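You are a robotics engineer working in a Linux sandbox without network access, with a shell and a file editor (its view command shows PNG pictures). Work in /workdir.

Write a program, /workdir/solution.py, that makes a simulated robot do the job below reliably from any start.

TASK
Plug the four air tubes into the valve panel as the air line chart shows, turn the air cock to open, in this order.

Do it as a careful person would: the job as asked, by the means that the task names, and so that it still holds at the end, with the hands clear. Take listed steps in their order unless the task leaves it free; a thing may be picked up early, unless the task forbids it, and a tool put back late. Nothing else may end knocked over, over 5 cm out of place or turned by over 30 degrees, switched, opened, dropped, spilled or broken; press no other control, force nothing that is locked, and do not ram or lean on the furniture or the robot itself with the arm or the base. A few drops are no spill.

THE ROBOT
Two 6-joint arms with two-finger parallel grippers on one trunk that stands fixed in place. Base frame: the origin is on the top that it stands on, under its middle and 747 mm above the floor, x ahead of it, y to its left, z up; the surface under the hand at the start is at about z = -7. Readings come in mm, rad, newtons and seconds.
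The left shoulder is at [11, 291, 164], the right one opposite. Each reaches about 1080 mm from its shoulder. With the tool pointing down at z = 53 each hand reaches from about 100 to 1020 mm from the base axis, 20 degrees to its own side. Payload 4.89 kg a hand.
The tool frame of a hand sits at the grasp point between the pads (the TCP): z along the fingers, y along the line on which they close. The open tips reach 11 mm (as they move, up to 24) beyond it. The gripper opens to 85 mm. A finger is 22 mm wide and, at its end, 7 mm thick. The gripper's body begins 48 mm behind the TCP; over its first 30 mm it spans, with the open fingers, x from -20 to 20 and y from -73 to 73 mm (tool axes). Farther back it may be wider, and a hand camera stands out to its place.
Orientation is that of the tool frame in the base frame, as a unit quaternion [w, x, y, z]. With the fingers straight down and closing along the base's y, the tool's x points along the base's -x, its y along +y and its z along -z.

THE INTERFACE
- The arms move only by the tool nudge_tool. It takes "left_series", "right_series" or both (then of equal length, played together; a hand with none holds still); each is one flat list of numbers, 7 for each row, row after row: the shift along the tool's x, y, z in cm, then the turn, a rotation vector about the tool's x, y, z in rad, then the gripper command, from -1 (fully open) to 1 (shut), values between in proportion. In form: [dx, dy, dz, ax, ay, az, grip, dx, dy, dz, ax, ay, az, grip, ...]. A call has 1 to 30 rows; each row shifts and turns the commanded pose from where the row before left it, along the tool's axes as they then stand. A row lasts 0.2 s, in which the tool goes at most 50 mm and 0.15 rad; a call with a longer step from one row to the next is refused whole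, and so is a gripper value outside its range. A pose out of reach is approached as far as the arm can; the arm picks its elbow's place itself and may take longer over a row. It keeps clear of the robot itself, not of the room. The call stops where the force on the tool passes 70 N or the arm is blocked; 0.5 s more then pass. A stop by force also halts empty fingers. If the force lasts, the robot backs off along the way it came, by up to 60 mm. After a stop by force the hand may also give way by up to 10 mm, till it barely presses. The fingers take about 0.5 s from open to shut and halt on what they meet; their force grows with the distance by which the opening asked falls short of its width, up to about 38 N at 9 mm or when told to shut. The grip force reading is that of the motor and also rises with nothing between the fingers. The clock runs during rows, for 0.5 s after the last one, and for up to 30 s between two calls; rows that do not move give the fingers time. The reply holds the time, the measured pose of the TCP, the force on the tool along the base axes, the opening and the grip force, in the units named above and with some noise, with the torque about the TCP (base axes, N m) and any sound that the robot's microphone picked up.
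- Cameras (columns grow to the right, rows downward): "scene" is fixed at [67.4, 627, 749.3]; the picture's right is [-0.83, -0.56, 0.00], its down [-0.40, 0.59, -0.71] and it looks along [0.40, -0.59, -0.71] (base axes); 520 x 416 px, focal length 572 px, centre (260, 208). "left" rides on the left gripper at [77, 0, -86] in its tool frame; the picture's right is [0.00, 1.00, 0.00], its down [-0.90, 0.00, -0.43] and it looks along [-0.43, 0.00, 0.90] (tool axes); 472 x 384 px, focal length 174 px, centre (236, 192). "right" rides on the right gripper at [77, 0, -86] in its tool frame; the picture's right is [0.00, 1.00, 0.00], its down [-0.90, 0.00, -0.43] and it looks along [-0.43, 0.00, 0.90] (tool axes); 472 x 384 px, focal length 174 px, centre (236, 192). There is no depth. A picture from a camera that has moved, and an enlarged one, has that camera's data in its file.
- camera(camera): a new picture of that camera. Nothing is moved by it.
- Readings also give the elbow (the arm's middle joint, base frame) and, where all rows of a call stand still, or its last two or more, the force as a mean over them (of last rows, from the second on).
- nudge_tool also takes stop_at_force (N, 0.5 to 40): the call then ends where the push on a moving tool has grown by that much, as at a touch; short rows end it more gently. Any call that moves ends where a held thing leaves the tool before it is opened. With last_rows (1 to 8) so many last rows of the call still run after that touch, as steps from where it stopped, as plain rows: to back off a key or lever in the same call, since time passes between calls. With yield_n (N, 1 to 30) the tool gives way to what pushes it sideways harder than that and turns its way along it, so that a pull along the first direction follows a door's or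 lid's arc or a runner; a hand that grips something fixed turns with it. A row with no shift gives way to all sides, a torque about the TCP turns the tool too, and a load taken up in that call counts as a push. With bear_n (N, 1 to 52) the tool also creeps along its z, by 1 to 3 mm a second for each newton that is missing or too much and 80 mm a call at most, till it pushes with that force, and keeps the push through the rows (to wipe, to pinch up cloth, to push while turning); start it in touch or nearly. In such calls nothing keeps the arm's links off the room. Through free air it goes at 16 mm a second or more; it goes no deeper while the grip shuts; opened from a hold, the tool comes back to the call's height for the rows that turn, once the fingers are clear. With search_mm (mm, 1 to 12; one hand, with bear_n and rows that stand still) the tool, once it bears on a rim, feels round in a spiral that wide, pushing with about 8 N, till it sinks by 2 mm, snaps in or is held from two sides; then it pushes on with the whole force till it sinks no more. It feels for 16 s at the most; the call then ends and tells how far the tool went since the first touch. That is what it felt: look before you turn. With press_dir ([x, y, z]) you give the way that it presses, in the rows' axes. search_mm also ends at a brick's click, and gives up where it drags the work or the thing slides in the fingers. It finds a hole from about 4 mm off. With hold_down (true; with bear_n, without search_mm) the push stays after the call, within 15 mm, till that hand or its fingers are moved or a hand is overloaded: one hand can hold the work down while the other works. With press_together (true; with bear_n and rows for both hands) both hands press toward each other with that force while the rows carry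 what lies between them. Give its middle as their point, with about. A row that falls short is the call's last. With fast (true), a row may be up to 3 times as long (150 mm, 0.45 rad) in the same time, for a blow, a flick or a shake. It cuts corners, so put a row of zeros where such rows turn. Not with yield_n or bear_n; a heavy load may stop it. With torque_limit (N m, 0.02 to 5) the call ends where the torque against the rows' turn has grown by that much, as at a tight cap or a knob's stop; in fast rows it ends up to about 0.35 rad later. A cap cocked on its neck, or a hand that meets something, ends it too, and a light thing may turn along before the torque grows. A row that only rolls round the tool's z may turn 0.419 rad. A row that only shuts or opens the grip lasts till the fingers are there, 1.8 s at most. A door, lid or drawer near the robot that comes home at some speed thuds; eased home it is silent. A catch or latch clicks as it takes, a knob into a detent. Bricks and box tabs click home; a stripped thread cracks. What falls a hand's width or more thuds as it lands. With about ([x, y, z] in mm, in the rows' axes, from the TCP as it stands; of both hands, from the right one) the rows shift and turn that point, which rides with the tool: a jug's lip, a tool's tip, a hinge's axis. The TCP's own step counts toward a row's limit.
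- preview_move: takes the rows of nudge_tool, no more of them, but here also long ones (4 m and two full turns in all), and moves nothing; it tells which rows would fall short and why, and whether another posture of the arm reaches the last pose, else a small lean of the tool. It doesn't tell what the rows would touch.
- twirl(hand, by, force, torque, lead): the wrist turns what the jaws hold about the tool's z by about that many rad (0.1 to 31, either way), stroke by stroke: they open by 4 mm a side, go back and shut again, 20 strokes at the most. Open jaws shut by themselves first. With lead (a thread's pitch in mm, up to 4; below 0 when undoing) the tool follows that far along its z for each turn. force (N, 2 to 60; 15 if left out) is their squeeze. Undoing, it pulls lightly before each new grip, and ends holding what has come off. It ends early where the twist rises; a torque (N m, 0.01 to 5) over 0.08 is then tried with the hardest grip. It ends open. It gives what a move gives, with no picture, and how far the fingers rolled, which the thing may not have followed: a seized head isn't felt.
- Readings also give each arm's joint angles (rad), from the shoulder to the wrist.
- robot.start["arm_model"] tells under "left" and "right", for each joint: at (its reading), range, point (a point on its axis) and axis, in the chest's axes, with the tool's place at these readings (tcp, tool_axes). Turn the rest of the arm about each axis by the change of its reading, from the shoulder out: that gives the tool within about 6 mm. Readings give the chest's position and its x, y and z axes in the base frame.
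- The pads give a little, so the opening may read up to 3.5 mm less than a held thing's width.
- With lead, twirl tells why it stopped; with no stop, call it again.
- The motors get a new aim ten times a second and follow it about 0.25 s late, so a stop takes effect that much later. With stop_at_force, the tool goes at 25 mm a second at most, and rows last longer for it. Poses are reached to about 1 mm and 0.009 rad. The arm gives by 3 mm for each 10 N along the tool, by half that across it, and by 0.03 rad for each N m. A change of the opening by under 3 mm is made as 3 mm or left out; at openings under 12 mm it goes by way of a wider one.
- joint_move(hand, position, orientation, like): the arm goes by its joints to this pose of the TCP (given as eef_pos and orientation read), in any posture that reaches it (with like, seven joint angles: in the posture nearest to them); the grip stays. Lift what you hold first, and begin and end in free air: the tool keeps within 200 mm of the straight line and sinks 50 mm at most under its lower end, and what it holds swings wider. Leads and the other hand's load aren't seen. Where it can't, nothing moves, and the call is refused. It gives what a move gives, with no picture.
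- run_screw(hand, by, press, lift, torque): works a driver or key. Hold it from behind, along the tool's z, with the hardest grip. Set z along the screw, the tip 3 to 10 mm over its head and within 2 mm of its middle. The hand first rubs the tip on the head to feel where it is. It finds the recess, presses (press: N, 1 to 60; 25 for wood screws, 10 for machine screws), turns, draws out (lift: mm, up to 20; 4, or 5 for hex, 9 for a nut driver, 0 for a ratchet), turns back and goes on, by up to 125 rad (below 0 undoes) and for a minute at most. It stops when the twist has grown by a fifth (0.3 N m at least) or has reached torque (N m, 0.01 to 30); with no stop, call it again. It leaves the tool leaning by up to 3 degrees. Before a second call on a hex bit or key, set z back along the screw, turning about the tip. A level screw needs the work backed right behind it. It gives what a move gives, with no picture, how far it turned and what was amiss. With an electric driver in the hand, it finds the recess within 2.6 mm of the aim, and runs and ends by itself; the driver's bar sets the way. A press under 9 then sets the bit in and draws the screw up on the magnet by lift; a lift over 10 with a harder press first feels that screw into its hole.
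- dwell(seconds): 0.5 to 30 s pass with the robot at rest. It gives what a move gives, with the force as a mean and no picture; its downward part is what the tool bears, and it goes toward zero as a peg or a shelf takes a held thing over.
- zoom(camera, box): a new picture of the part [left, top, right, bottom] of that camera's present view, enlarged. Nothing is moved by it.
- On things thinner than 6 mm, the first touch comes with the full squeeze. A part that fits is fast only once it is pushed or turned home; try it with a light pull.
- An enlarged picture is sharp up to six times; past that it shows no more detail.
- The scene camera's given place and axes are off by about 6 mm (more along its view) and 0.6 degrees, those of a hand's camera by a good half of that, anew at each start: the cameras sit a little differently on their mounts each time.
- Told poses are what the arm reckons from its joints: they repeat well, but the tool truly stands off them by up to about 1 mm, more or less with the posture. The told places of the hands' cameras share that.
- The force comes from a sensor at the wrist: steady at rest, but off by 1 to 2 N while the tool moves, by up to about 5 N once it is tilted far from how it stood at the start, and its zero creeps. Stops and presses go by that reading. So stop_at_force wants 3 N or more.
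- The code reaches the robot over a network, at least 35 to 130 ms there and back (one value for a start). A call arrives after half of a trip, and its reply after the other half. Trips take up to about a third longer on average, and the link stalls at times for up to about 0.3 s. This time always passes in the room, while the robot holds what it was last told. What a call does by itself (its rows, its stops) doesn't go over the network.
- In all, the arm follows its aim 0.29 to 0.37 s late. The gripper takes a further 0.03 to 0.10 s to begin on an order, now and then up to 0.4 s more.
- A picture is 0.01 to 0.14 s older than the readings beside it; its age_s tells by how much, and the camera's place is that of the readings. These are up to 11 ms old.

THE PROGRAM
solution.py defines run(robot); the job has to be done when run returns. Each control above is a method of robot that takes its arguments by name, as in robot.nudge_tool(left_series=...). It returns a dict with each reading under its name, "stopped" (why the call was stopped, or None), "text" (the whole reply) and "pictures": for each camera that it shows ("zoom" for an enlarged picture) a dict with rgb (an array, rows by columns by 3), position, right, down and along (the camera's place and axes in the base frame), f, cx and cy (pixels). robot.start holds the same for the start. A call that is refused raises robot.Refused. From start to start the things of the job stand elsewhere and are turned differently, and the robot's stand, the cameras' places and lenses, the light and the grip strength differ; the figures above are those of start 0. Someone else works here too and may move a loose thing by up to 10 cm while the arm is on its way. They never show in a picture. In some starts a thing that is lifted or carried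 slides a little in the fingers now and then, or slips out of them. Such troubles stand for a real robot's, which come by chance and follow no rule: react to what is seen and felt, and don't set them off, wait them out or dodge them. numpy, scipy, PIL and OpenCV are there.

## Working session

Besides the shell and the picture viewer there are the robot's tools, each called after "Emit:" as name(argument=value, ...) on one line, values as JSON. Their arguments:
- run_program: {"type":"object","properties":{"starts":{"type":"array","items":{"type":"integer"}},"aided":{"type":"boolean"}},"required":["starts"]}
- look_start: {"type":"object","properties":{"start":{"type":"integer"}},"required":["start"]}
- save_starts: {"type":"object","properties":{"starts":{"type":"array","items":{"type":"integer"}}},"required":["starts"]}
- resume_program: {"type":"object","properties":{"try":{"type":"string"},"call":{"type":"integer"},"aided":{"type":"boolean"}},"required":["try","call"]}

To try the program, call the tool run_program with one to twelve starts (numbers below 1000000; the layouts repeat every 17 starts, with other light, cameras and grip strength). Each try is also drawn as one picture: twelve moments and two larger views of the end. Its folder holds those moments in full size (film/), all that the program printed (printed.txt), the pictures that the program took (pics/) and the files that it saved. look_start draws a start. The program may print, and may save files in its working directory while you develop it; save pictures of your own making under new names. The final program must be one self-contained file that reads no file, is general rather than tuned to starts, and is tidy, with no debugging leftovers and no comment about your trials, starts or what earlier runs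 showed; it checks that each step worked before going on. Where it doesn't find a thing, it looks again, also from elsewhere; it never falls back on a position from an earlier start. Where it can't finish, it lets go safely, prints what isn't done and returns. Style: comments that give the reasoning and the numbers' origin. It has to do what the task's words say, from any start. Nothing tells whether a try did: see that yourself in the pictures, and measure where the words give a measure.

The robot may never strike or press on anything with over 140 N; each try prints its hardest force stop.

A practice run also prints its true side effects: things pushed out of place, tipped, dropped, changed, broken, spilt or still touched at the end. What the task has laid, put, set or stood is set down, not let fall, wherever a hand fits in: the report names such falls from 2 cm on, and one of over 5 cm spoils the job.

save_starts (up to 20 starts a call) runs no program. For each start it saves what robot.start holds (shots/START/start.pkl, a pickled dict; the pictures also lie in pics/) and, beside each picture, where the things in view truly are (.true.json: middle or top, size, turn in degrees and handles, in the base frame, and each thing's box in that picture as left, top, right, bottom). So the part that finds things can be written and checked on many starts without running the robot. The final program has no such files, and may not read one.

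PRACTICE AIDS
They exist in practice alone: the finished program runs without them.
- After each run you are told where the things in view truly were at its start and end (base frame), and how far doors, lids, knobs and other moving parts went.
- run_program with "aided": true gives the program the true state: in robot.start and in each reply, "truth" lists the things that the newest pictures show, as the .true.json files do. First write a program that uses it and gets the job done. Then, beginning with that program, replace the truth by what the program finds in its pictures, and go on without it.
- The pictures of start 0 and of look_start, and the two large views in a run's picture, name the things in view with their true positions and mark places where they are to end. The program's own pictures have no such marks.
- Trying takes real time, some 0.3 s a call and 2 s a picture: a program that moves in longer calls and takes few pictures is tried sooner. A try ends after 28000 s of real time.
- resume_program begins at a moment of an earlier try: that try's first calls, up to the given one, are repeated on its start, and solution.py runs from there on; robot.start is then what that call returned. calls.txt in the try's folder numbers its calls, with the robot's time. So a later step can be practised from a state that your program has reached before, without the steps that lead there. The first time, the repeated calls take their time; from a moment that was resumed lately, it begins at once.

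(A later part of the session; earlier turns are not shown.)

```bash
cd /workdir && ls && wc -l src/*.py && cat build.sh && cat src/p9_job.py
```

```text
__pycache__
build.sh
cocks.pkl
dump.py
e1.py
e2.py
e3.py
e4.py
e5.py
e6.py
ed.py
kin_test.py
lands.sh
meas.py
mkres.py
mo.py
mont.py
off.py
pics
rep.py
runs
shots
solution.py
src
src_v1
src_v2
src_v3
start0
t_arch.py
t_c2.py
t_calls.py
t_chart.py
t_ck.py
t_cock.py
t_col.py
t_corner.py
t_feas.py
t_free.py
t_free2.py
t_kin.py
t_land.py
t_mask.py
t_out.py
t_plan.py
t_plug.py
t_prev.py
t_surv.py
t_top.py
t_wall.py
t_wall0.py
t_why.py
t_x.py
tri1.py
truths.py
v
walls.pkl
xlib.py
     6 src/dev_aid.py
    24 src/dev_log.py
    40 src/dev_note.py
    11 src/dev_resume.py
     9 src/dev_room.py
   182 src/p1_body.py
   398 src/p2_room.py
   119 src/p3_panel.py
    64 src/p4_chart.py
    72 src/p5_plug.py
   207 src/p6_sight.py
    34 src/p7_cock.py
   209 src/p8_plan.py
   557 src/p9_job.py
     6 src/x_free.py
    53 src/x_lay.py
    24 src/x_prev.py
    14 src/x_pull.py
     8 src/x_unplug.py
  2037 total
#!/bin/sh
cat src/p[0-9]_*.py "$@" > solution.py && python -m py_compile solution.py


# --------------------------------------------------------------------------- the job

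STILL = [[0] * 6] * 3
LEVER_HALF = 4.5    # half the thickness of the lever's sleeve
PULL_MOST = 110.0   # slack, give, and the way from under the chart's corner
OPEN_ENOUGH = 86.0  # its angle is read to about a degree


class Job:
    def __init__(self, robot):
        self.robot, self.room, self.readings = robot, Room(), dict(robot.start)
        self.hands = [Hand(name, robot, self.readings, self.room) for name in ("left", "right")]
        self.hands[0].other, self.hands[1].other = self.hands[::-1]
        self.hand = self.hands[0]   # whose turn it is
        self.wiring = self.planner = None
        self.failures = 0           # of the step at hand, in a row
        self.trail = []             # the poses by which a held plug has left the table
        self.cock_open = False

    def persist(self, step, tries):
        """Do a step; after a setback let go and begin it anew."""
        for self.failures in range(tries):
            try:
                return step()
            except (Setback, self.robot.Refused) as setback:
                note("SETBACK", setback)
                self.let_go()
                if self.failures == tries - 1:
                    raise Setback(setback) from None

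    def take_turn(self, hand):
        """Make way for this hand."""
        hand.other.park()
        self.hand = hand
        return hand

    # ---- getting to know the place

    def rise(self):
        """Straight up from wherever the hands start, over all that stands on the table, then out to
        rest, as far as the walls allow.  The right hand looks for them before and after it rises."""
        room = self.room
        room.walls = find_walls(self.hands[1].snap(), room.table)
        for hand in self.hands:
            hand.reach(Pose(np.array([*hand.pose.p[:2], hand.rest.p[2]]), hand.pose.R), within=10)
        room.walls = room.walls or find_walls(self.hands[1].snap(), room.table)
        self.settle()

    def settle(self):
        for hand in (self.hand, self.hand.other):
            hand.choose_rest()
            hand.park()

    def find_panel(self):
        for hand, eye in ((self.hands[0], (260, 30, 470)), (self.hands[1], (260, -60, 520)),
                          (self.hands[0], (330, 200, 560))):
            self.take_turn(hand)
            eye = np.array(eye, float)
            if hand.go_to_first(hand.eye_pose(eye, eye * [1, 1, 0], yaw, 0) for yaw in (0, 20, -20)):
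                self.room.panel = find_plate(hand.snap(), self.room.table)
                if self.room.panel:
                    return
        raise Setback("the valve panel was not found")

    def find_chart(self):
        """The chart stands beyond the tubes and faces the panel."""
        panel = self.room.panel
        target = panel.place((330, 0, 40))
        for hand, aside in itertools.product((self.hand, self.hand.other), (0, -110, 110)):
            self.take_turn(hand)
            eye = panel.place((60, aside, 400))
            if hand.go_to_first(hand.eye_pose(eye, target, panel.yaw + yaw, 5) for yaw in (0, 20, -20)):
                picture = hand.snap(target, 300)
                found = read_chart(picture, self.room)
                if found:
                    self.room.chart, self.wiring = found
                    return
        raise Setback("the air line chart was not found")

    def sight_ports(self, hand, names, yaw, lean, reach):
        """Look at these ports between the open fingers, the sight leaning toward the camera's
        side.  Gives (picture, port name, pixel) for each bore that shows within `reach` of its place."""
        panel = self.room.panel
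        target = np.mean([panel.ports[name] for name in names], 0)
        poses = []
        for distance, swing, part in itertools.product((190, 220, 300), (0, 20, -20, 40, -40), (1, 0.5)):
            way = panel.yaw + yaw + swing
            sight = np.cos(np.radians(part * lean)) * UP - np.sin(np.radians(part * lean)) * level(way)
            poses.append(hand.eye_pose(target + distance * sight, target, way, 22))
        if not hand.go_to_first(poses):
            return []
        picture = hand.snap(target, 80)
        rings = [(picture, name, find_ring(picture, panel.ports[name], reach, panel.scale)) for name in names]
        return [ring for ring in rings if ring[2] is not None]

    def measure_ports(self):
        """Place the ports to a fraction of a mm.  A camera sits some mm off its told place, so
        each hand looks from several sides, which tells its mount apart from the ports' places."""
        sightings, good = [], []

        def look(names, yaw, lean):
            sightings.extend(self.sight_ports(self.hand, names, self.hand.side * yaw, lean, 13))
            if sightings:
                self.room.panel, misses = fit_panel(self.room.panel, sightings, self.hands)
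                good[:] = [(picture.hand, name) for (picture, name, _), miss in zip(sightings, misses) if miss < 1]
                note("ports", len(sightings), len(good), misses.max().round(2), misses.mean().round(2), self.room.panel.scale.round(3))

        for hand, cylinder in zip(self.hands, ("AB", "CD")):
            self.take_turn(hand)
            for view in (("1234", 50, 0), ("1234", -20, -18), ("1234", -95, 15), (cylinder, -130, 10), ("1234", -170, 35)):
                look(*view)
            for yaw, names in itertools.product((-60, 10, 80), ("1234", cylinder)):
                if any((hand, name) not in good for name in names):
                    look(names, yaw, 0)
        if len({name for _, name in good}) < len(Panel.PORTS):
            raise Setback("not all ports were seen")
        self.room.table = self.room.panel.origin[2] - Panel.MOUTH_HEIGHT * self.room.panel.scale
        self.settle()

    # ---- finding plugs

    def survey(self):
        """Sights of the table between the panel and the chart from two places; after a setback, from others."""
        hand, panel = self.hand, self.room.panel
        hand.gap = FULL_GAP
        ahead, eyes = [(170, ((110, 110, 400), (220, -110, 380))), (130, ((230, 200, 380), (100, -200, 400))),
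                       (60, ((30, 40, 400), (280, -40, 380)))][self.failures % 3]
        pictures = []
        for eye in sorted(map(panel.place, eyes), key=lambda e: np.linalg.norm(e - hand.pose.p)):
            target = panel.place((170, panel.local(eye)[1], -50))
            if hand.go_to_first(hand.eye_pose(eye + rise * UP, target, panel.yaw + yaw, 4)
                                for rise in (0, 60) for yaw in (0, 20, -20)):
                pictures += [hand.snap(panel.place((ahead, aside, -50)), 400 - ahead) for aside in (210, -210)]
        if not pictures:
            self.take_turn(hand.other)
            raise Setback("no hand can get over the tubes")
        if not chart_in_place(self.room.chart, pictures):
            note("NOTE chart not in place")
            self.find_chart()
        return [Sight(picture, self.room) for picture in pictures]

    def look_closely(self, move):
        """Measure the plug, and its crowding, from the side and from between the fingers.  Ends just over it."""
        hand, plug, grip = move.hand, move.plug, move.grip
        yaw, panel, out = hand.angles(grip)[0], self.room.panel, plug.way_out(grip.R)
        views = [np.cos(lean) * UP + side * np.sin(lean) * level(yaw + 90)
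                 for lean in np.radians([30, 18]) for side in (1, -1)]
        # The panel should be neither in front of the plug nor behind it.
        views.sort(key=lambda v: -min(9, panel.distance(plug.centre + np.outer(np.arange(-20, 70, 5), v)).min()))
        hand.gap = FULL_GAP
        sights = []
        if hand.go_to_first(hand.eye_pose(plug.centre + distance * view, plug.centre, yaw + swing, 15)
                            for view in views for distance in (260, 320) for swing in (0, 30, -30)):
            sights.append(Sight(hand.snap(plug.centre, 50), self.room))
        hand.gap = PICK_GAP
        hand.travel(shifted(grip, 60 * out), shifted(grip, 25 * out))
        sights.append(Sight(hand.snap(plug.centre, 42), self.room))
        found, fit = fit_plug(plug, sights, any_way=False)
        if fit < 0.9:
            found, fit = max([(found, fit)] + find_plugs(sights, plug.colour), key=lambda f: f[1])
        note("close", round(fit, 2), (found.centre - plug.centre).round(1), crowding(found, sights).round(2), TRUTH(found))
        if fit < 0.78 or sights[-1].filled(found) < 0.7:
            raise Setback(f"the {plug.colour} plug is not where it was seen")
        return found, crowding(found, sights)

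    # ---- plugging in

    def pick(self, move, crowded):
        """Shut the fingers on the plug; gives it in the tool's frame."""
        hand, plug, grip = move.hand, move.plug, move.grip
        out = plug.way_out(grip.R)
        over = shifted(grip, 16 * out)
        if hand.off_by(over) > 20:
            hand.reach(shifted(hand.pose, 25 * UP), shifted(grip, 50 * out), step=20)
        hand.reach(over, step=10, twist=4, within=0.8)
        # A plug that lies flat is taken as low as can be: down to the table, then just off it.
        flat = lowest_fingertip(grip) < self.room.floor(plug.centre) + 2
        aside = 11 * level(bearing(plug.nose) + (90 if crowded[0] > crowded[1] else -90))
        for attempt in range(4):
            touch = hand.move(shifted(grip, -5 * flat * out), step=2, stop_at_force=5)["stopped"]
            note("descent", bool(touch), flat, round((hand.pose.p - grip.p) @ out, 1))
            # To drag a plug aside, its upper half is enough.
            short = (hand.pose.p - grip.p) @ out
            if not touch or short < (7.0 if move.place else 2.2):
                break
            if attempt % 2 == 0 and short < 9 and np.ptp(crowded) > 0.1:
                # A finger stands on a tube beside the plug.  From just over that, it nudges the plug away.
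                hand.move(*(shifted(grip, max(short + 1, 5.5) * out + part * aside) for part in (0, 1.25, 1)), step=4)
                grip, plug = shifted(grip, aside), plug._replace(centre=plug.centre + aside)
            else:
                # It stands on something thicker, which opening sweeps aside.
                hand.set_gap(PICK_GAP + 22)
                hand.reach(shifted(grip, 16 * out), step=10)
                hand.set_gap(PICK_GAP)
        else:
            raise Setback(f"the fingers find no room beside the {plug.colour} plug")
        if touch or flat:
            hand.move(shifted(hand.pose, 1.2 * out) if touch else grip)
        self.trail = [hand.pose]
        held = plug.in_tool(hand.pose)
        hand.set_gap(0)
        return Plug(held.colour, held.centre * [1, 0, 1], unit(held.nose * [1, 0, 1]))    # the jaws centre it

    def check_hold(self):
        if not 11.5 < self.hand.opening < 15.5:
            raise Setback(f"the {self.hand.name} hand holds no plug (opening {self.hand.opening} mm)")

    def lift(self):
        self.check_hold()
        self.hand.reach(shifted(self.hand.pose, 50 * UP), step=15)
        self.check_hold()
        self.trail.append(self.hand.pose)

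    def hoist(self, held):
        """Raise a loose tube by the held end till it hangs free, moving over it so as not to drag it."""
        hand = self.hand
        tip, yaw = held.in_room(self.trail[0]).tip * [1, 1, 0], hand.angles(self.trail[0])[0]
        if hand.go_to_first(held.carried(tip + back * level(yaw) + (self.room.table + z) * UP, yaw, 45)
                            for z in (350, 290) for back in (170, 90, 240, 0)):
            self.trail.append(hand.pose)

    def set_down(self, goal):
        """Lower what the hand holds, let go and rise."""
        hand = self.hand
        hand.move(goal, step=5, stop_at_force=5)
        hand.leash, self.trail = None, []
        hand.set_gap(PICK_GAP + 4)
        hand.move(shifted(hand.pose, 60 * UP), step=20)

    def shift(self, move):
        """Move the held plug to its better place: just over the table if that way is free."""
        hand = self.hand
        goal = move.plug.moved(hand.pose, move.place)
        low = hand.between(hand.pose, shifted(goal, 20 * UP), 10)
        if hand.clearance(low, working=True).min() > 0 and self.room.panel.distance(low.p).min() > 10:
            hand.move(shifted(goal, 20 * UP), step=15)
        else:
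            self.lift()
            hand.travel(shifted(goal, 50 * UP), step=25)
        self.set_down(goal)

    def push_home(self, held, seat):
        """Feel for the bore and push; tells whether the plug clicked in."""
        hand = self.hand
        # Push fits take up to 45 N, but much less keeps the plug from sliding in the fingers.
        for force, search in ((32, 6), (52, 2), (52, 2)):
            if seat.p[2] - hand.pose.p[2] > Plug.NIPPLE:
                # It has slid, and the fingers stand on the collet.  The bore holds it while they grip anew.
                hand.set_gap(PICK_GAP)
                hand.move(shifted(seat, -7 * UP))
                hand.set_gap(0)
                self.check_hold()
            reply = hand.send(STILL, bear_n=force, search_mm=search, press_dir=held.nose.tolist())
            off = hand.pose.p - seat.p
            note("push", force, reply.get("heard"), reply.get(f"the {hand.name} tool went since the first touch"),
                 round(-off[2], 1), round(off @ unit(seat.R[:, 2] * [-1, -1, 0]), 1), round(off @ seat.R[:, 1], 1), (reply["stopped"] or "")[28:70])
            if "snap" in str(reply.get("heard")):
                return True
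            if not 4 < -off[2] < 21 or np.hypot(*off[:2]) > 7:     # still on the rim, or beside it
                break
        return False

    def plug_in(self, move, held):
        hand, port = self.hand, move.port
        self.lift()
        if move.lay is not None:
            self.hoist(held)
            high, low = self.planner.lay(held, port, move.swing, move.lay)
< truncated lines 351-373 >
...} again")
        hand, held = self.take_turn(move.hand), move.plug.in_tool(move.grip)
        seat, start = self.planner.seat(held, port, move.swing)
        home = shifted(seat, -Plug.NIPPLE * UP)
        hand.gap = FREE_GAP
        hand.travel(start, shifted(home, -30 * home.R[:, 2]), step=25)
        hand.reach(home, step=5, stop_at_force=8)
        hand.set_gap(0)
        self.check_hold()
        hand.reach(shifted(seat, 20 * UP), step=2)
        if self.room.popped or hand.opening > 11.5:
            del self.room.seated[port]
        self.room.popped = False
        self.check_hold()
        self.trail = [move.grip, shifted(move.grip, 50 * UP)]
        # High enough for the hanging end to clear the other tubes.
        hand.go_to_first(shifted(start, z * UP) for z in (360, 280, 200))
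        self.hoist(held)
        self.let_go()

    def let_go(self):
        """After a setback: take what the hand holds back the way it came, or else straight down, and let go."""
        hand = self.hand
        if hand.gap == 0 and hand.opening > 3 and self.trail:
            try:
                for pose in self.trail[:0:-1]:
                    hand.travel(pose, step=20, within=10)
                self.set_down(self.trail[0])
            except Setback:
                drop = stacked([shifted(hand.pose, -z * UP) for z in np.arange(0, hand.pose.p[2] - self.room.table, 5)])
                free = np.cumprod(hand.clearance(drop, working=True) > 0).sum()
                self.set_down(shifted(hand.pose, -5 * max(free - 1, 0) * UP))
        elif hand.gap < FULL_GAP:
            hand.leash, self.trail = None, []
            hand.set_gap(FREE_GAP + 5)
            if hand.pose.p[2] < 150:
                hand.move(shifted(hand.pose, 20 * UP - 40 * hand.pose.R[:, 2]), step=20)

    def connect_end(self):
        """Look the table over and plug in one end of a tube, moving it to a better place first if need be."""
        if self.planner.begun() and self.failures in (3, 6):
            self.unplug(self.planner.anchor(self.planner.begun()[0]))
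        for _ in range(3):
            sights = self.survey()
            # A tube is finished before the next is laid over it.
            plugs = [plug for colour in self.planner.begun() or COLOURS if self.planner.free_ports(colour)
                     for plug, _ in find_plugs(sights, colour)[:len(self.planner.free_ports(colour))]]
            note("seen", [(p.colour[0], *self.room.panel.local(p.centre)[:2].round().astype(int).tolist(), round(p.tilt)) for p in plugs])
            move = self.planner.next_move(plugs, sights)
            if not move:
                raise Setback("no loose plug was found where a hand can take it")
            NEXT(self, move)
            hand = self.take_turn(move.hand)
            self.planner.misses.append(move)    # until it has worked
            plug, crowded = self.look_closely(move)
            move = self.planner.again(move, plug)
            if move.merit == -np.inf:
                raise Setback(f"no room for the {hand.name} hand at the {move.plug.colour} plug")
            held = self.pick(move, crowded)
            hand.leash = self.room.panel.ports.get(self.planner.anchor(held.colour))
            if move.port:
                self.plug_in(move, held)
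                self.planner.misses.pop()
                return
            self.shift(move)
        raise Setback("the plugs stay where no hand can take them to their ports")

    def check_plugs(self):
        """See that each port still has its plug.  From low on the chart's side they show clear of the
        orange plate.  One that doesn't may be behind a tube: then see whether its port's bore is open."""
        hand, panel = self.hand, self.room.panel
        hand.gap, self.room.popped = FULL_GAP, False
        unseen, target = dict(self.room.seated), panel.place((0, 0, 12))
        if hand.go_to_first(hand.eye_pose(panel.place((ahead, aside, 190)), target, panel.yaw + yaw, 0)
                            for ahead in (240, 210, 180) for aside in (0, 50, -50) for yaw in (0, 20, -20)):
            picture = hand.snap(target, 200)
            maps = colour_maps(picture)
            body = level_grid(12 * UP, 7, 3, 1.0, np.column_stack([UP, panel.axes[:, 1]]))
            note("check", {port: round(float(picture.sample(maps[colour], panel.ports[port] + body).mean()), 2) for port, colour in unseen.items()})
            unseen = [port for port, colour in unseen.items()
                      if picture.sample(maps[colour], panel.ports[port] + body).mean() < 0.5]
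        for port in unseen:
            note("NOTE unseen", port)
            if self.sight_ports(hand, port, 0, -30, 1.5):
                del self.room.seated[port]

    def connect_tubes(self):
        self.planner = Planner(self.room, self.hands, self.wiring)
        for _ in range(3 * len(Panel.PORTS)):
            self.persist(self.connect_end, 9)
            if self.room.popped or len(self.room.seated) == len(Panel.PORTS):
                self.persist(self.check_plugs, 2)
            if len(self.room.seated) == len(Panel.PORTS):
                return
        raise Setback("the plugs do not stay in")

    # ---- a tube caught under the chart

    def plug_beside_chart(self, hand, colour):
        """The plug that lies behind the chart's front line, on this hand's side."""
        chart = self.room.chart
        corner, back, out = chart.on_face(hand.side / 2, 0), chart.axes[:, 0], chart.outward(hand.side)
        target, sights = corner + 80 * out + 60 * back, []
        hand.gap = FULL_GAP
        for eye in (target - 130 * back - 10 * out, target - 30 * back + 120 * out):
            if hand.go_to_first(hand.eye_pose(eye + z * UP, target, chart.yaw + yaw, 0)
                                for z in (280, 340, 400) for yaw in (0, 30, -30)):
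                sights.append(Sight(hand.snap(target, 130), self.room))
        for plug, _ in find_plugs(sights, colour) if sights else []:
            if (plug.centre - corner) @ back > 0 and (plug.centre - corner) @ out > 0:
                note("NOTE beside", self.room.panel.local(plug.centre).round(), TRUTH(plug))
                return plug
        raise Setback(f"the far end of the {colour} tube was not found beside the chart")

    def freeing_poses(self, hand, plug):
        """Where this hand takes the tube behind its plug, where it begins to pull,
        and where the other hand's shut fingers stand against the chart's side edge."""
        chart, other = self.room.chart, hand.other
        corner, out = chart.on_face(hand.side / 2, 0), chart.outward(hand.side)
        # Pulled a little backward, the tube lies under those fingers, and so does not turn the chart.
        way = unit(out + 0.25 * chart.axes[:, 0])
        at = np.array([*(plug.centre - 30 * plug.nose)[:2], self.room.table + 1 + tip_reach(0)])
        taut = corner + np.hypot(*(at - corner)[:2]) * way + (tip_reach(0) + 20) * UP     # higher than the hose
        edge = chart.on_face(hand.side / 2, 0.1) + 5 * out
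        options = []
        for flip, lean, aside, spin in itertools.product((0, 180), (40, 30, 50), (0, 15), (90, -90, 0, 180)):
            grip, pull = Pose(at, attitude(bearing(plug.nose) + flip)), Pose(taut, attitude(bearing(way) + flip))
            R = attitude(chart.yaw + hand.side * aside, -lean) @ turn(UP, spin)
            half = PAD_HALF_WIDTH if spin % 180 else PAD_THICKNESS
            other.station = block = Pose(edge + half * out - (tip_reach(0) - 16) * R[:, 2], R)
            hand.station = pull
            spare = min(hand.clearance(stacked([pull, shifted(pull, PULL_MOST * way)]), 0, True).min(),
                        other.clearance(shifted(block, -30 * R[:, 2]), 0, True),
                        170 - abs(hand.angles(pull)[0] - hand.angles(grip)[0]))
            hand.station, other.station = hand.rest, other.rest
            options.append((min(spare, hand.clearance(grip, FREE_GAP, True), 8), grip, pull, block))
        spare, *poses = max(options, key=lambda option: option[0])
        note("NOTE freeing", np.round([o[0] for o in options]).astype(int).tolist())
        if spare <= 0:
            raise Setback(f"no room to draw the {plug.colour} tube from under the chart")
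        return (*poses, way)

    def free_tube(self, colour, side):
        """The light chart would come along with the tube.  So one hand stands
        against its edge, while the other draws the tube out past that corner."""
        hand = self.take_turn(self.hands[side < 0])
        other = hand.other
        grip, pull, block, way = self.freeing_poses(hand, self.plug_beside_chart(hand, colour))
        hand.gap = FREE_GAP
        hand.travel(shifted(grip, 60 * UP), shifted(grip, 15 * UP))
        hand.move(grip, step=2, stop_at_force=5)
        hand.set_gap(0)
        if not 2 < hand.opening < 8:
            raise Setback(f"the {hand.name} hand did not get hold of the {colour} tube")
        self.trail = [hand.pose]
        hand.reach(shifted(grip, 20 * UP), pull, step=15)
        hand.station, other.gap = pull, 0
        try:
            other.travel(shifted(block, -70 * block.R[:, 2]), shifted(block, -30 * block.R[:, 2]))
            other.reach(block, step=5)
            zero, hardest, easy = hand.read("force"), 0, 0
            for _ in range(80):
                force = (zero - hand.read("force")) @ way
                note("pull", round((hand.pose.p - pull.p) @ way, 1), round(force), other.read("force").round(), hand.opening, tchart())
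                hardest, easy = max(hardest, force), (easy + 1) * (force < 6)
                if easy > (6 if hardest > 15 else 14) or (hand.pose.p - pull.p) @ way > PULL_MOST:
                    break
                # The two arms give 3 mm for 10 N; the steps get shorter as the pull nears 58 N.
                hand.send([[*(np.clip(0.15 * (58 - force), -1, 3) * way @ pull.R), 0, 0, 0]] + STILL)
            self.robot.camera(camera="scene"); other.snap()
            other.reach(shifted(block, -70 * block.R[:, 2] + 5 * way), step=15)
            hand.station = hand.pose
            other.park()
        finally:
            hand.station = hand.rest

    # ---- the air cock

    def see_cock(self, hand):
        """The cock's axis and its lever's angle."""
        panel = self.room.panel
        near = panel.place(Panel.COCK)
        hand.gap = FULL_GAP
        for height in (240, 300, 360):
            if hand.go_to_first(hand.eye_pose(near + height * UP, near, panel.yaw + yaw, inward)
                                for yaw in (45, 0, 90, 135, -45, 180, -90, -135) for inward in (12, 0)):
                found = find_cock(hand.snap(near, 85), panel)
                if found:
                    return found
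        raise Setback("the air cock was not found")

    def lever_push(self, axis, angle, R, apart=0.0):
        """The pose in which shut fingers with these axes stand this far behind the lever's sleeve."""
        way = self.room.panel.yaw + angle
        onward = level(way - 90)
        # The fingers' four edges, where they pass the sleeve's upper and lower side.
        tips = list(itertools.product((-PAD_HALF_WIDTH, PAD_HALF_WIDTH), (-PAD_THICKNESS, PAD_THICKNESS), [tip_reach(0)])) @ R.T
        height = tips[:, 2].max() + LEVER_HALF
        edges = np.concatenate([tips + np.outer((height + dz - tips[:, 2]) / R[2, 2], R[:, 2])
                                for dz in (-LEVER_HALF, LEVER_HALF)])
        middle = edges.mean(0)
        return Pose(axis - 47 * level(way) - (((edges - middle) @ onward).max() + LEVER_HALF + apart) * onward - middle, R)

    def best_lever_push(self, axis, angle):
        """The hand, and its attitude, with room all the way round; after a setback, another."""
        leans = sorted(itertools.product((0, 15, -15, 30, -30), repeat=2), key=np.linalg.norm)
        ways = [(hand, attitude(self.room.panel.yaw + yaw, *lean)) for hand in self.hands[::-1]
                for lean in leans for yaw in (0, 90, -90, 180, 45, -45, 135, -135)]
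        spare = []
        for hand, R in ways:
            poses = [self.lever_push(axis, a, R, apart) for a in np.linspace(angle, 100, 5) for apart in (10, 0)]
            spare.append(hand.clearance(stacked(poses + [shifted(q, 40 * UP) for q in poses]), 0, True).min())
        order = [i for i in np.argsort(-np.minimum(spare, 15), kind="stable") if spare[i] > 0]
        note("cock", len(order), order[:3], np.round(max(spare)))
        if not order:
            raise Setback("neither hand has room to turn the air cock")
        return ways[order[self.failures % len(order)]]

    def open_cock(self):
        """Push the lever round with shut fingers: so near the shoulder, a hand has no room to turn with it."""
        hand, _ = self.best_lever_push(self.room.panel.place(Panel.COCK), 0)
        axis, angle = self.see_cock(self.take_turn(hand))
        if angle < OPEN_ENOUGH:
            hand, R = self.best_lever_push(axis, angle)
            behind = self.lever_push(axis, angle, R, 8)
            self.take_turn(hand).gap = 0
            hand.travel(shifted(behind, 40 * UP))
            hand.reach(behind, step=5, stop_at_force=8)
            # The arm gives under a stiff lever, so it is led on until the force tells of the stop at 90.
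            late = max(angle, 78)
            for low, high, stop in ((angle, late, {}), (late, 105, dict(stop_at_force=12 + 9 * self.failures))):
                r = hand.move(*(self.lever_push(axis, a, R) for a in np.arange(low, high + 1, 1.5 if stop else 4)), **stop)
                note("NOTE turn", hand.read("force"), (r["stopped"] or "")[:40], r.get("heard"), [t["now"] for t in r.get("truth", []) if t["name"] == "air cock"])
            hand.reach(self.lever_push(axis, 90, R, 8), shifted(self.lever_push(axis, 90, R, 8), 40 * UP), step=10)
            angle = self.see_cock(hand)[1]
        note("angle", angle)
        if angle < OPEN_ENOUGH:
            raise Setback(f"the air cock stands at {angle:.0f} of 90 degrees")
        self.cock_open = True

    # ---- all of it

    def stand_clear(self):
        for hand in (self.hand, self.hand.other):
            hand.gap = FULL_GAP
            hand.park()

    def undone(self):
        empty = [port for port in Panel.PORTS if port not in self.room.seated]
        return [f"no tube is in port {', '.join(empty)}"] * bool(empty) + ["the air cock is not open"] * (not self.cock_open)


def run(robot):
    job = Job(robot)
    try:
        for step in (job.rise, job.find_panel, job.find_chart, job.measure_ports, job.find_chart):
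            job.persist(step, 2)
        job.connect_tubes()
        job.persist(job.open_cock, 4)   # only now that no port is open to the air
    except Setback as setback:
        print(f"Stopped: {setback}. Not done: {'; '.join(job.undone())}.")
    try:
        job.persist(job.stand_clear, 3)
    except Setback as setback:
        print(f"The hands have not gone back to rest: {setback}.")
```

```bash
cd /workdir && sed -n 243,290p src/p9_job.py; cat src/p1_body.py
```

```text
    def push_home(self, held, seat):
        """Feel for the bore and push; tells whether the plug clicked in."""
        hand = self.hand
        # Push fits take up to 45 N, but much less keeps the plug from sliding in the fingers.
        for force, search in ((32, 6), (52, 2), (52, 2)):
            if seat.p[2] - hand.pose.p[2] > Plug.NIPPLE:
                # It has slid, and the fingers stand on the collet.  The bore holds it while they grip anew.
                hand.set_gap(PICK_GAP)
                hand.move(shifted(seat, -7 * UP))
                hand.set_gap(0)
                self.check_hold()
            reply = hand.send(STILL, bear_n=force, search_mm=search, press_dir=held.nose.tolist())
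            off = hand.pose.p - seat.p
            note("push", force, reply.get("heard"), reply.get(f"the {hand.name} tool went since the first touch"),
                 round(-off[2], 1), round(off @ unit(seat.R[:, 2] * [-1, -1, 0]), 1), round(off @ seat.R[:, 1], 1), (reply["stopped"] or "")[28:70])
            if "snap" in str(reply.get("heard")):
                return True
            if not 4 < -off[2] < 21 or np.hypot(*off[:2]) > 7:     # still on the rim, or beside it
                break
        return False

    def plug_in(self, move, held):
        hand, port = self.hand, move.port
        self.lift()
        if move.lay is not None:
            self.hoist(held)
            high, low = self.planner.lay(held, port, move.swing, move.lay)
            hand.travel(high, step=30)
            self.trail.append(high)
            hand.reach(low, step=25)
        seat, start = self.planner.seat(held, port, move.swing)
        hand.travel(start, step=25)
        self.check_hold()
        hand.reach(shifted(seat, 20 * UP), shifted(seat, 6 * UP), step=15, within=0.6)
        self.check_hold()
        self.trail += [start, shifted(seat, 20 * UP)]
        HOVER(hand, held)
        if not self.push_home(held, seat):
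            raise Setback(f"the {held.colour} plug did not click into port {port}")
        self.room.seated[port] = held.colour
        hand.leash, self.trail = None, []
        hand.set_gap(FREE_GAP)
        pose = hand.pose
        hand.reach(shifted(pose, -30 * pose.R[:, 2]), start, step=20)

    def unplug(self, port):
        """Pull a tube's first end out again, and lay the tube on the table for a fresh start."""
"""Plug the four air tubes into the valve panel as the chart shows, then open the air cock.

The plugs lie flat and the ports face up.  So each plug is gripped with the fingers
at 45 degrees to its axis: the hand leans 45 degrees one way to pick it up and 45
degrees the other way to push it in, and never has to lie level near the table.
One arm works at a time, the other waits at its side.

Lengths are in mm, angles in degrees, forces in N, unless a name or comment says otherwise.
"""
import itertools
from collections import namedtuple

import cv2
import numpy as np
from scipy import ndimage
from scipy.optimize import least_squares
from scipy.spatial import cKDTree
from scipy.spatial.distance import cdist
from scipy.spatial.transform import Rotation

UP = np.array([0.0, 0.0, 1.0])


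class Setback(Exception):
    """A step did not work; the caller looks again and has another go."""


# --------------------------------------------------------------------------- geometry

# p: the TCP; R: the tool's axes as columns.  Both may be stacks of many poses.
Pose = namedtuple("Pose", "p R")
FINGERS_DOWN = np.diag([-1.0, 1.0, -1.0])


def unit(v):
    v = np.asarray(v, float)
    return v / np.linalg.norm(v, axis=-1, keepdims=True)


def wrap(angle):
    return (angle + 180.0) % 360.0 - 180.0


def bearing(v):
    return np.degrees(np.arctan2(v[..., 1], v[..., 0]))


def level(angle):
    """The level unit vector with this bearing."""
    a = np.radians(angle)
    return np.stack([np.cos(a), np.sin(a), np.zeros_like(a)], -1)


def turn(axis, angle):
    return Rotation.from_rotvec(unit(axis) * np.radians(angle)).as_matrix()


def attitude(yaw, pitch=0.0, roll=0.0):
    """Tool axes.  At yaw 0 the camera is on the robot's side of the hand; a positive
    pitch swings the fingers to the camera's side, which puts the camera on top."""
    angles = np.stack(np.broadcast_arrays(yaw, roll, pitch), -1)
    return Rotation.from_euler("ZXY", angles, degrees=True).as_matrix() @ FINGERS_DOWN


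def shifted(pose, offset):
    return Pose(pose.p + offset, pose.R)


def stacked(poses):
    return Pose(np.array([q.p for q in poses]), np.array([q.R for q in poses]))


def box_distance(points, low, high):
    """Signed distance from points to an axis-parallel box."""
    d = np.maximum(low - points, points - high)
    return np.linalg.norm(np.maximum(d, 0), axis=-1) + np.minimum(d.max(-1), 0)


def segment_distance(points, a, b):
    t = np.clip(((points - a) * (b - a)).sum(-1) / ((b - a) ** 2).sum(-1), 0, 1)
    return np.linalg.norm(points - a - t[..., None] * (b - a), axis=-1)


# --------------------------------------------------------------------------- the arm

# Link lengths and offsets, as robot.start["arm_model"] gives them.
UPPER_ARM, FOREARM, WRIST_ASIDE, WRIST_LINK, WRIST_TO_TCP = 425.0, 392.0, 134.0, 100.0, 242.0
CAMERA_AT = np.array([77.0, 0.0, -86.0])
CAMERA_AXES = np.array([[0, 1, 0], [-0.9028, 0, -0.43], [-0.43, 0, 0.9028]])  # right, down, along
FULL_GAP = 85.0
PAD_HALF_WIDTH, PAD_THICKNESS = 11.0, 7.0


def tip_reach(gap):
    """How far the fingertips stand beyond the TCP: 24 shut, 11 open, on an arc between."""
    return 24.0 - 13.0 * (gap / FULL_GAP) ** 3


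def hand_balls(gap):
    """Balls (x, y, z, radius; tool frame) that cover the gripper and its camera."""
    tip, half = tip_reach(gap), gap / 2
    balls = [(0, 0, -72, 36), (0, 0, -100, 41), (0, 0, -130, 42), (77, 0, -86, 26), (52, 0, -104, 22)]
    for s in (-1, 1):
        balls += [(x, s * (half + 3.5), tip - z, 4) for x in (-7, 0, 7) for z in (4, 12)]
        balls += [(0, s * (half + 6), tip - 24, 12), (0, s * (half + 11), tip - 42, 14),
                  (0, s * (0.7 * half + 24), tip - 62, 18), (0, s * (0.3 * half + 40), -62, 20)]
    return np.array(balls, float)


class Arm:
    """Kinematics of one arm in its usual posture (elbow up), for stacks of poses."""

    ELBOW, WRIST, HAND = 7, 14, 22

    def __init__(self, name, start):
        self.name = name
        self.side = 1.0 if name == "left" else -1.0
        model = start["arm_model"][name]
        self.base = np.array(start["chest position"]) + model["point"][0]
        self.limits = np.delete(np.degrees(model["range"]), 2, axis=0)  # the third joint is a dummy

    def solve(self, pose):
        """Joint angles (nan out of reach) and the joints' places."""
        x, z = pose.R[..., 0], pose.R[..., 2]
        wrist = pose.p - WRIST_TO_TCP * z
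        out = wrist - self.base
        with np.errstate(invalid="ignore"):
            heading = bearing(out) + self.side * np.degrees(
                np.arcsin(WRIST_ASIDE / np.hypot(out[..., 0], out[..., 1])))
            ahead, across = level(heading), level(heading + 90)
            link = unit(np.cross(z, across))
            knuckle = wrist - WRIST_LINK * link
            r, h = ((knuckle - self.base) * ahead).sum(-1), knuckle[..., 2] - self.base[2]
            bend = np.arccos((r * r + h * h - UPPER_ARM ** 2 - FOREARM ** 2) / (2 * UPPER_ARM * FOREARM))
        lift = np.arctan2(r, h) - np.arctan2(FOREARM * np.sin(bend), UPPER_ARM + FOREARM * np.cos(bend))
        joints = np.degrees(np.stack([
            -self.side * np.radians(heading), lift, bend,
            lift + bend - np.arctan2(-link[..., 2], (link * ahead).sum(-1)),
            np.arccos(np.clip(-self.side * (z * across).sum(-1), -1, 1)),
            self.side * np.arctan2((np.cross(link, x) * z).sum(-1), -(link * x).sum(-1))], -1))
        inward = -self.side * across
        elbow = self.base + UPPER_ARM * (np.sin(lift)[..., None] * ahead + np.cos(lift)[..., None] * UP)
        places = dict(shoulder=self.base + 138 * inward, upper_end=elbow + 138 * inward, elbow=elbow,
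                      fore_end=knuckle - WRIST_ASIDE * inward, knuckle=knuckle, wrist=wrist,
                      inward=inward, link=link, z=z, heading=heading)
        return joints, places

    def slack(self, joints):
        """Degrees to the nearest joint limit; negative beyond it or out of reach."""
        room = np.minimum(joints - self.limits[:, 0], self.limits[:, 1] - joints).min(-1)
        return np.nan_to_num(room, nan=-90.0)

    def balls(self, pose, gap):
        """Joint angles, the joints' places, and the centres and radii of balls that cover
        the arm from the shoulder out; ELBOW, WRIST and HAND are the first balls of these parts."""
        joints, at = self.solve(pose)
        links = [(at["shoulder"] + t / 6 * (at["upper_end"] - at["shoulder"]), 58 if t else 80) for t in range(7)]
        links += [(at["elbow"] + t * (at["fore_end"] - at["elbow"]), 50) for t in np.linspace(0, 0.85, 7)]
        links += [(at["fore_end"] + d * at["inward"], 48) for d in (-12, 55)]
        links += [(at["knuckle"] + d * at[way], 45) for d, way in ((12, "inward"), (-18, "link"), (50, "link"))]
        links += [(at["wrist"] + d * at["z"], 45) for d in (-20, 30, 75)]
        hand = hand_balls(gap)
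        centres = np.concatenate([np.stack([centre for centre, _ in links], -2),
                                  pose.p[..., None, :] + hand[:, :3] @ np.swapaxes(pose.R, -1, -2)], -2)
        return joints, at, centres, np.concatenate([[radius for _, radius in links], hand[:, 3]])

    def angles(self, pose):
        """Yaw, pitch and roll, the yaw unwrapped so that the last joint never crosses its stop."""
        yaw, roll, pitch = Rotation.from_matrix(pose.R @ FINGERS_DOWN).as_euler("ZXY", degrees=True).T
        joints, at = self.solve(pose)
        near = np.nan_to_num(self.side * joints[..., 5] + at["heading"])
        return np.array([near + wrap(yaw - near), pitch, roll])

    def between(self, a, b, step=40.0, twist=7.5):
        """Poses from a (left out) to b, straight in place and angles, one for each row."""
        start, end = self.angles(a), self.angles(b)
        change, roll = end - start, np.radians(max(abs(start[2]), abs(end[2])))
        # In a rolled hand, yaw and pitch partly add up.
        turned = np.sqrt(change @ change + 2 * abs(change[0] * change[1]) * np.sin(roll))
        n = max(np.linalg.norm(b.p - a.p) / step, turned / twist, 1)
        t = np.linspace(0, 1, int(np.ceil(n)) + 1)[1:, None]
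        return Pose(a.p + t * (b.p - a.p), attitude(*(start + t * (end - start)).T))
```

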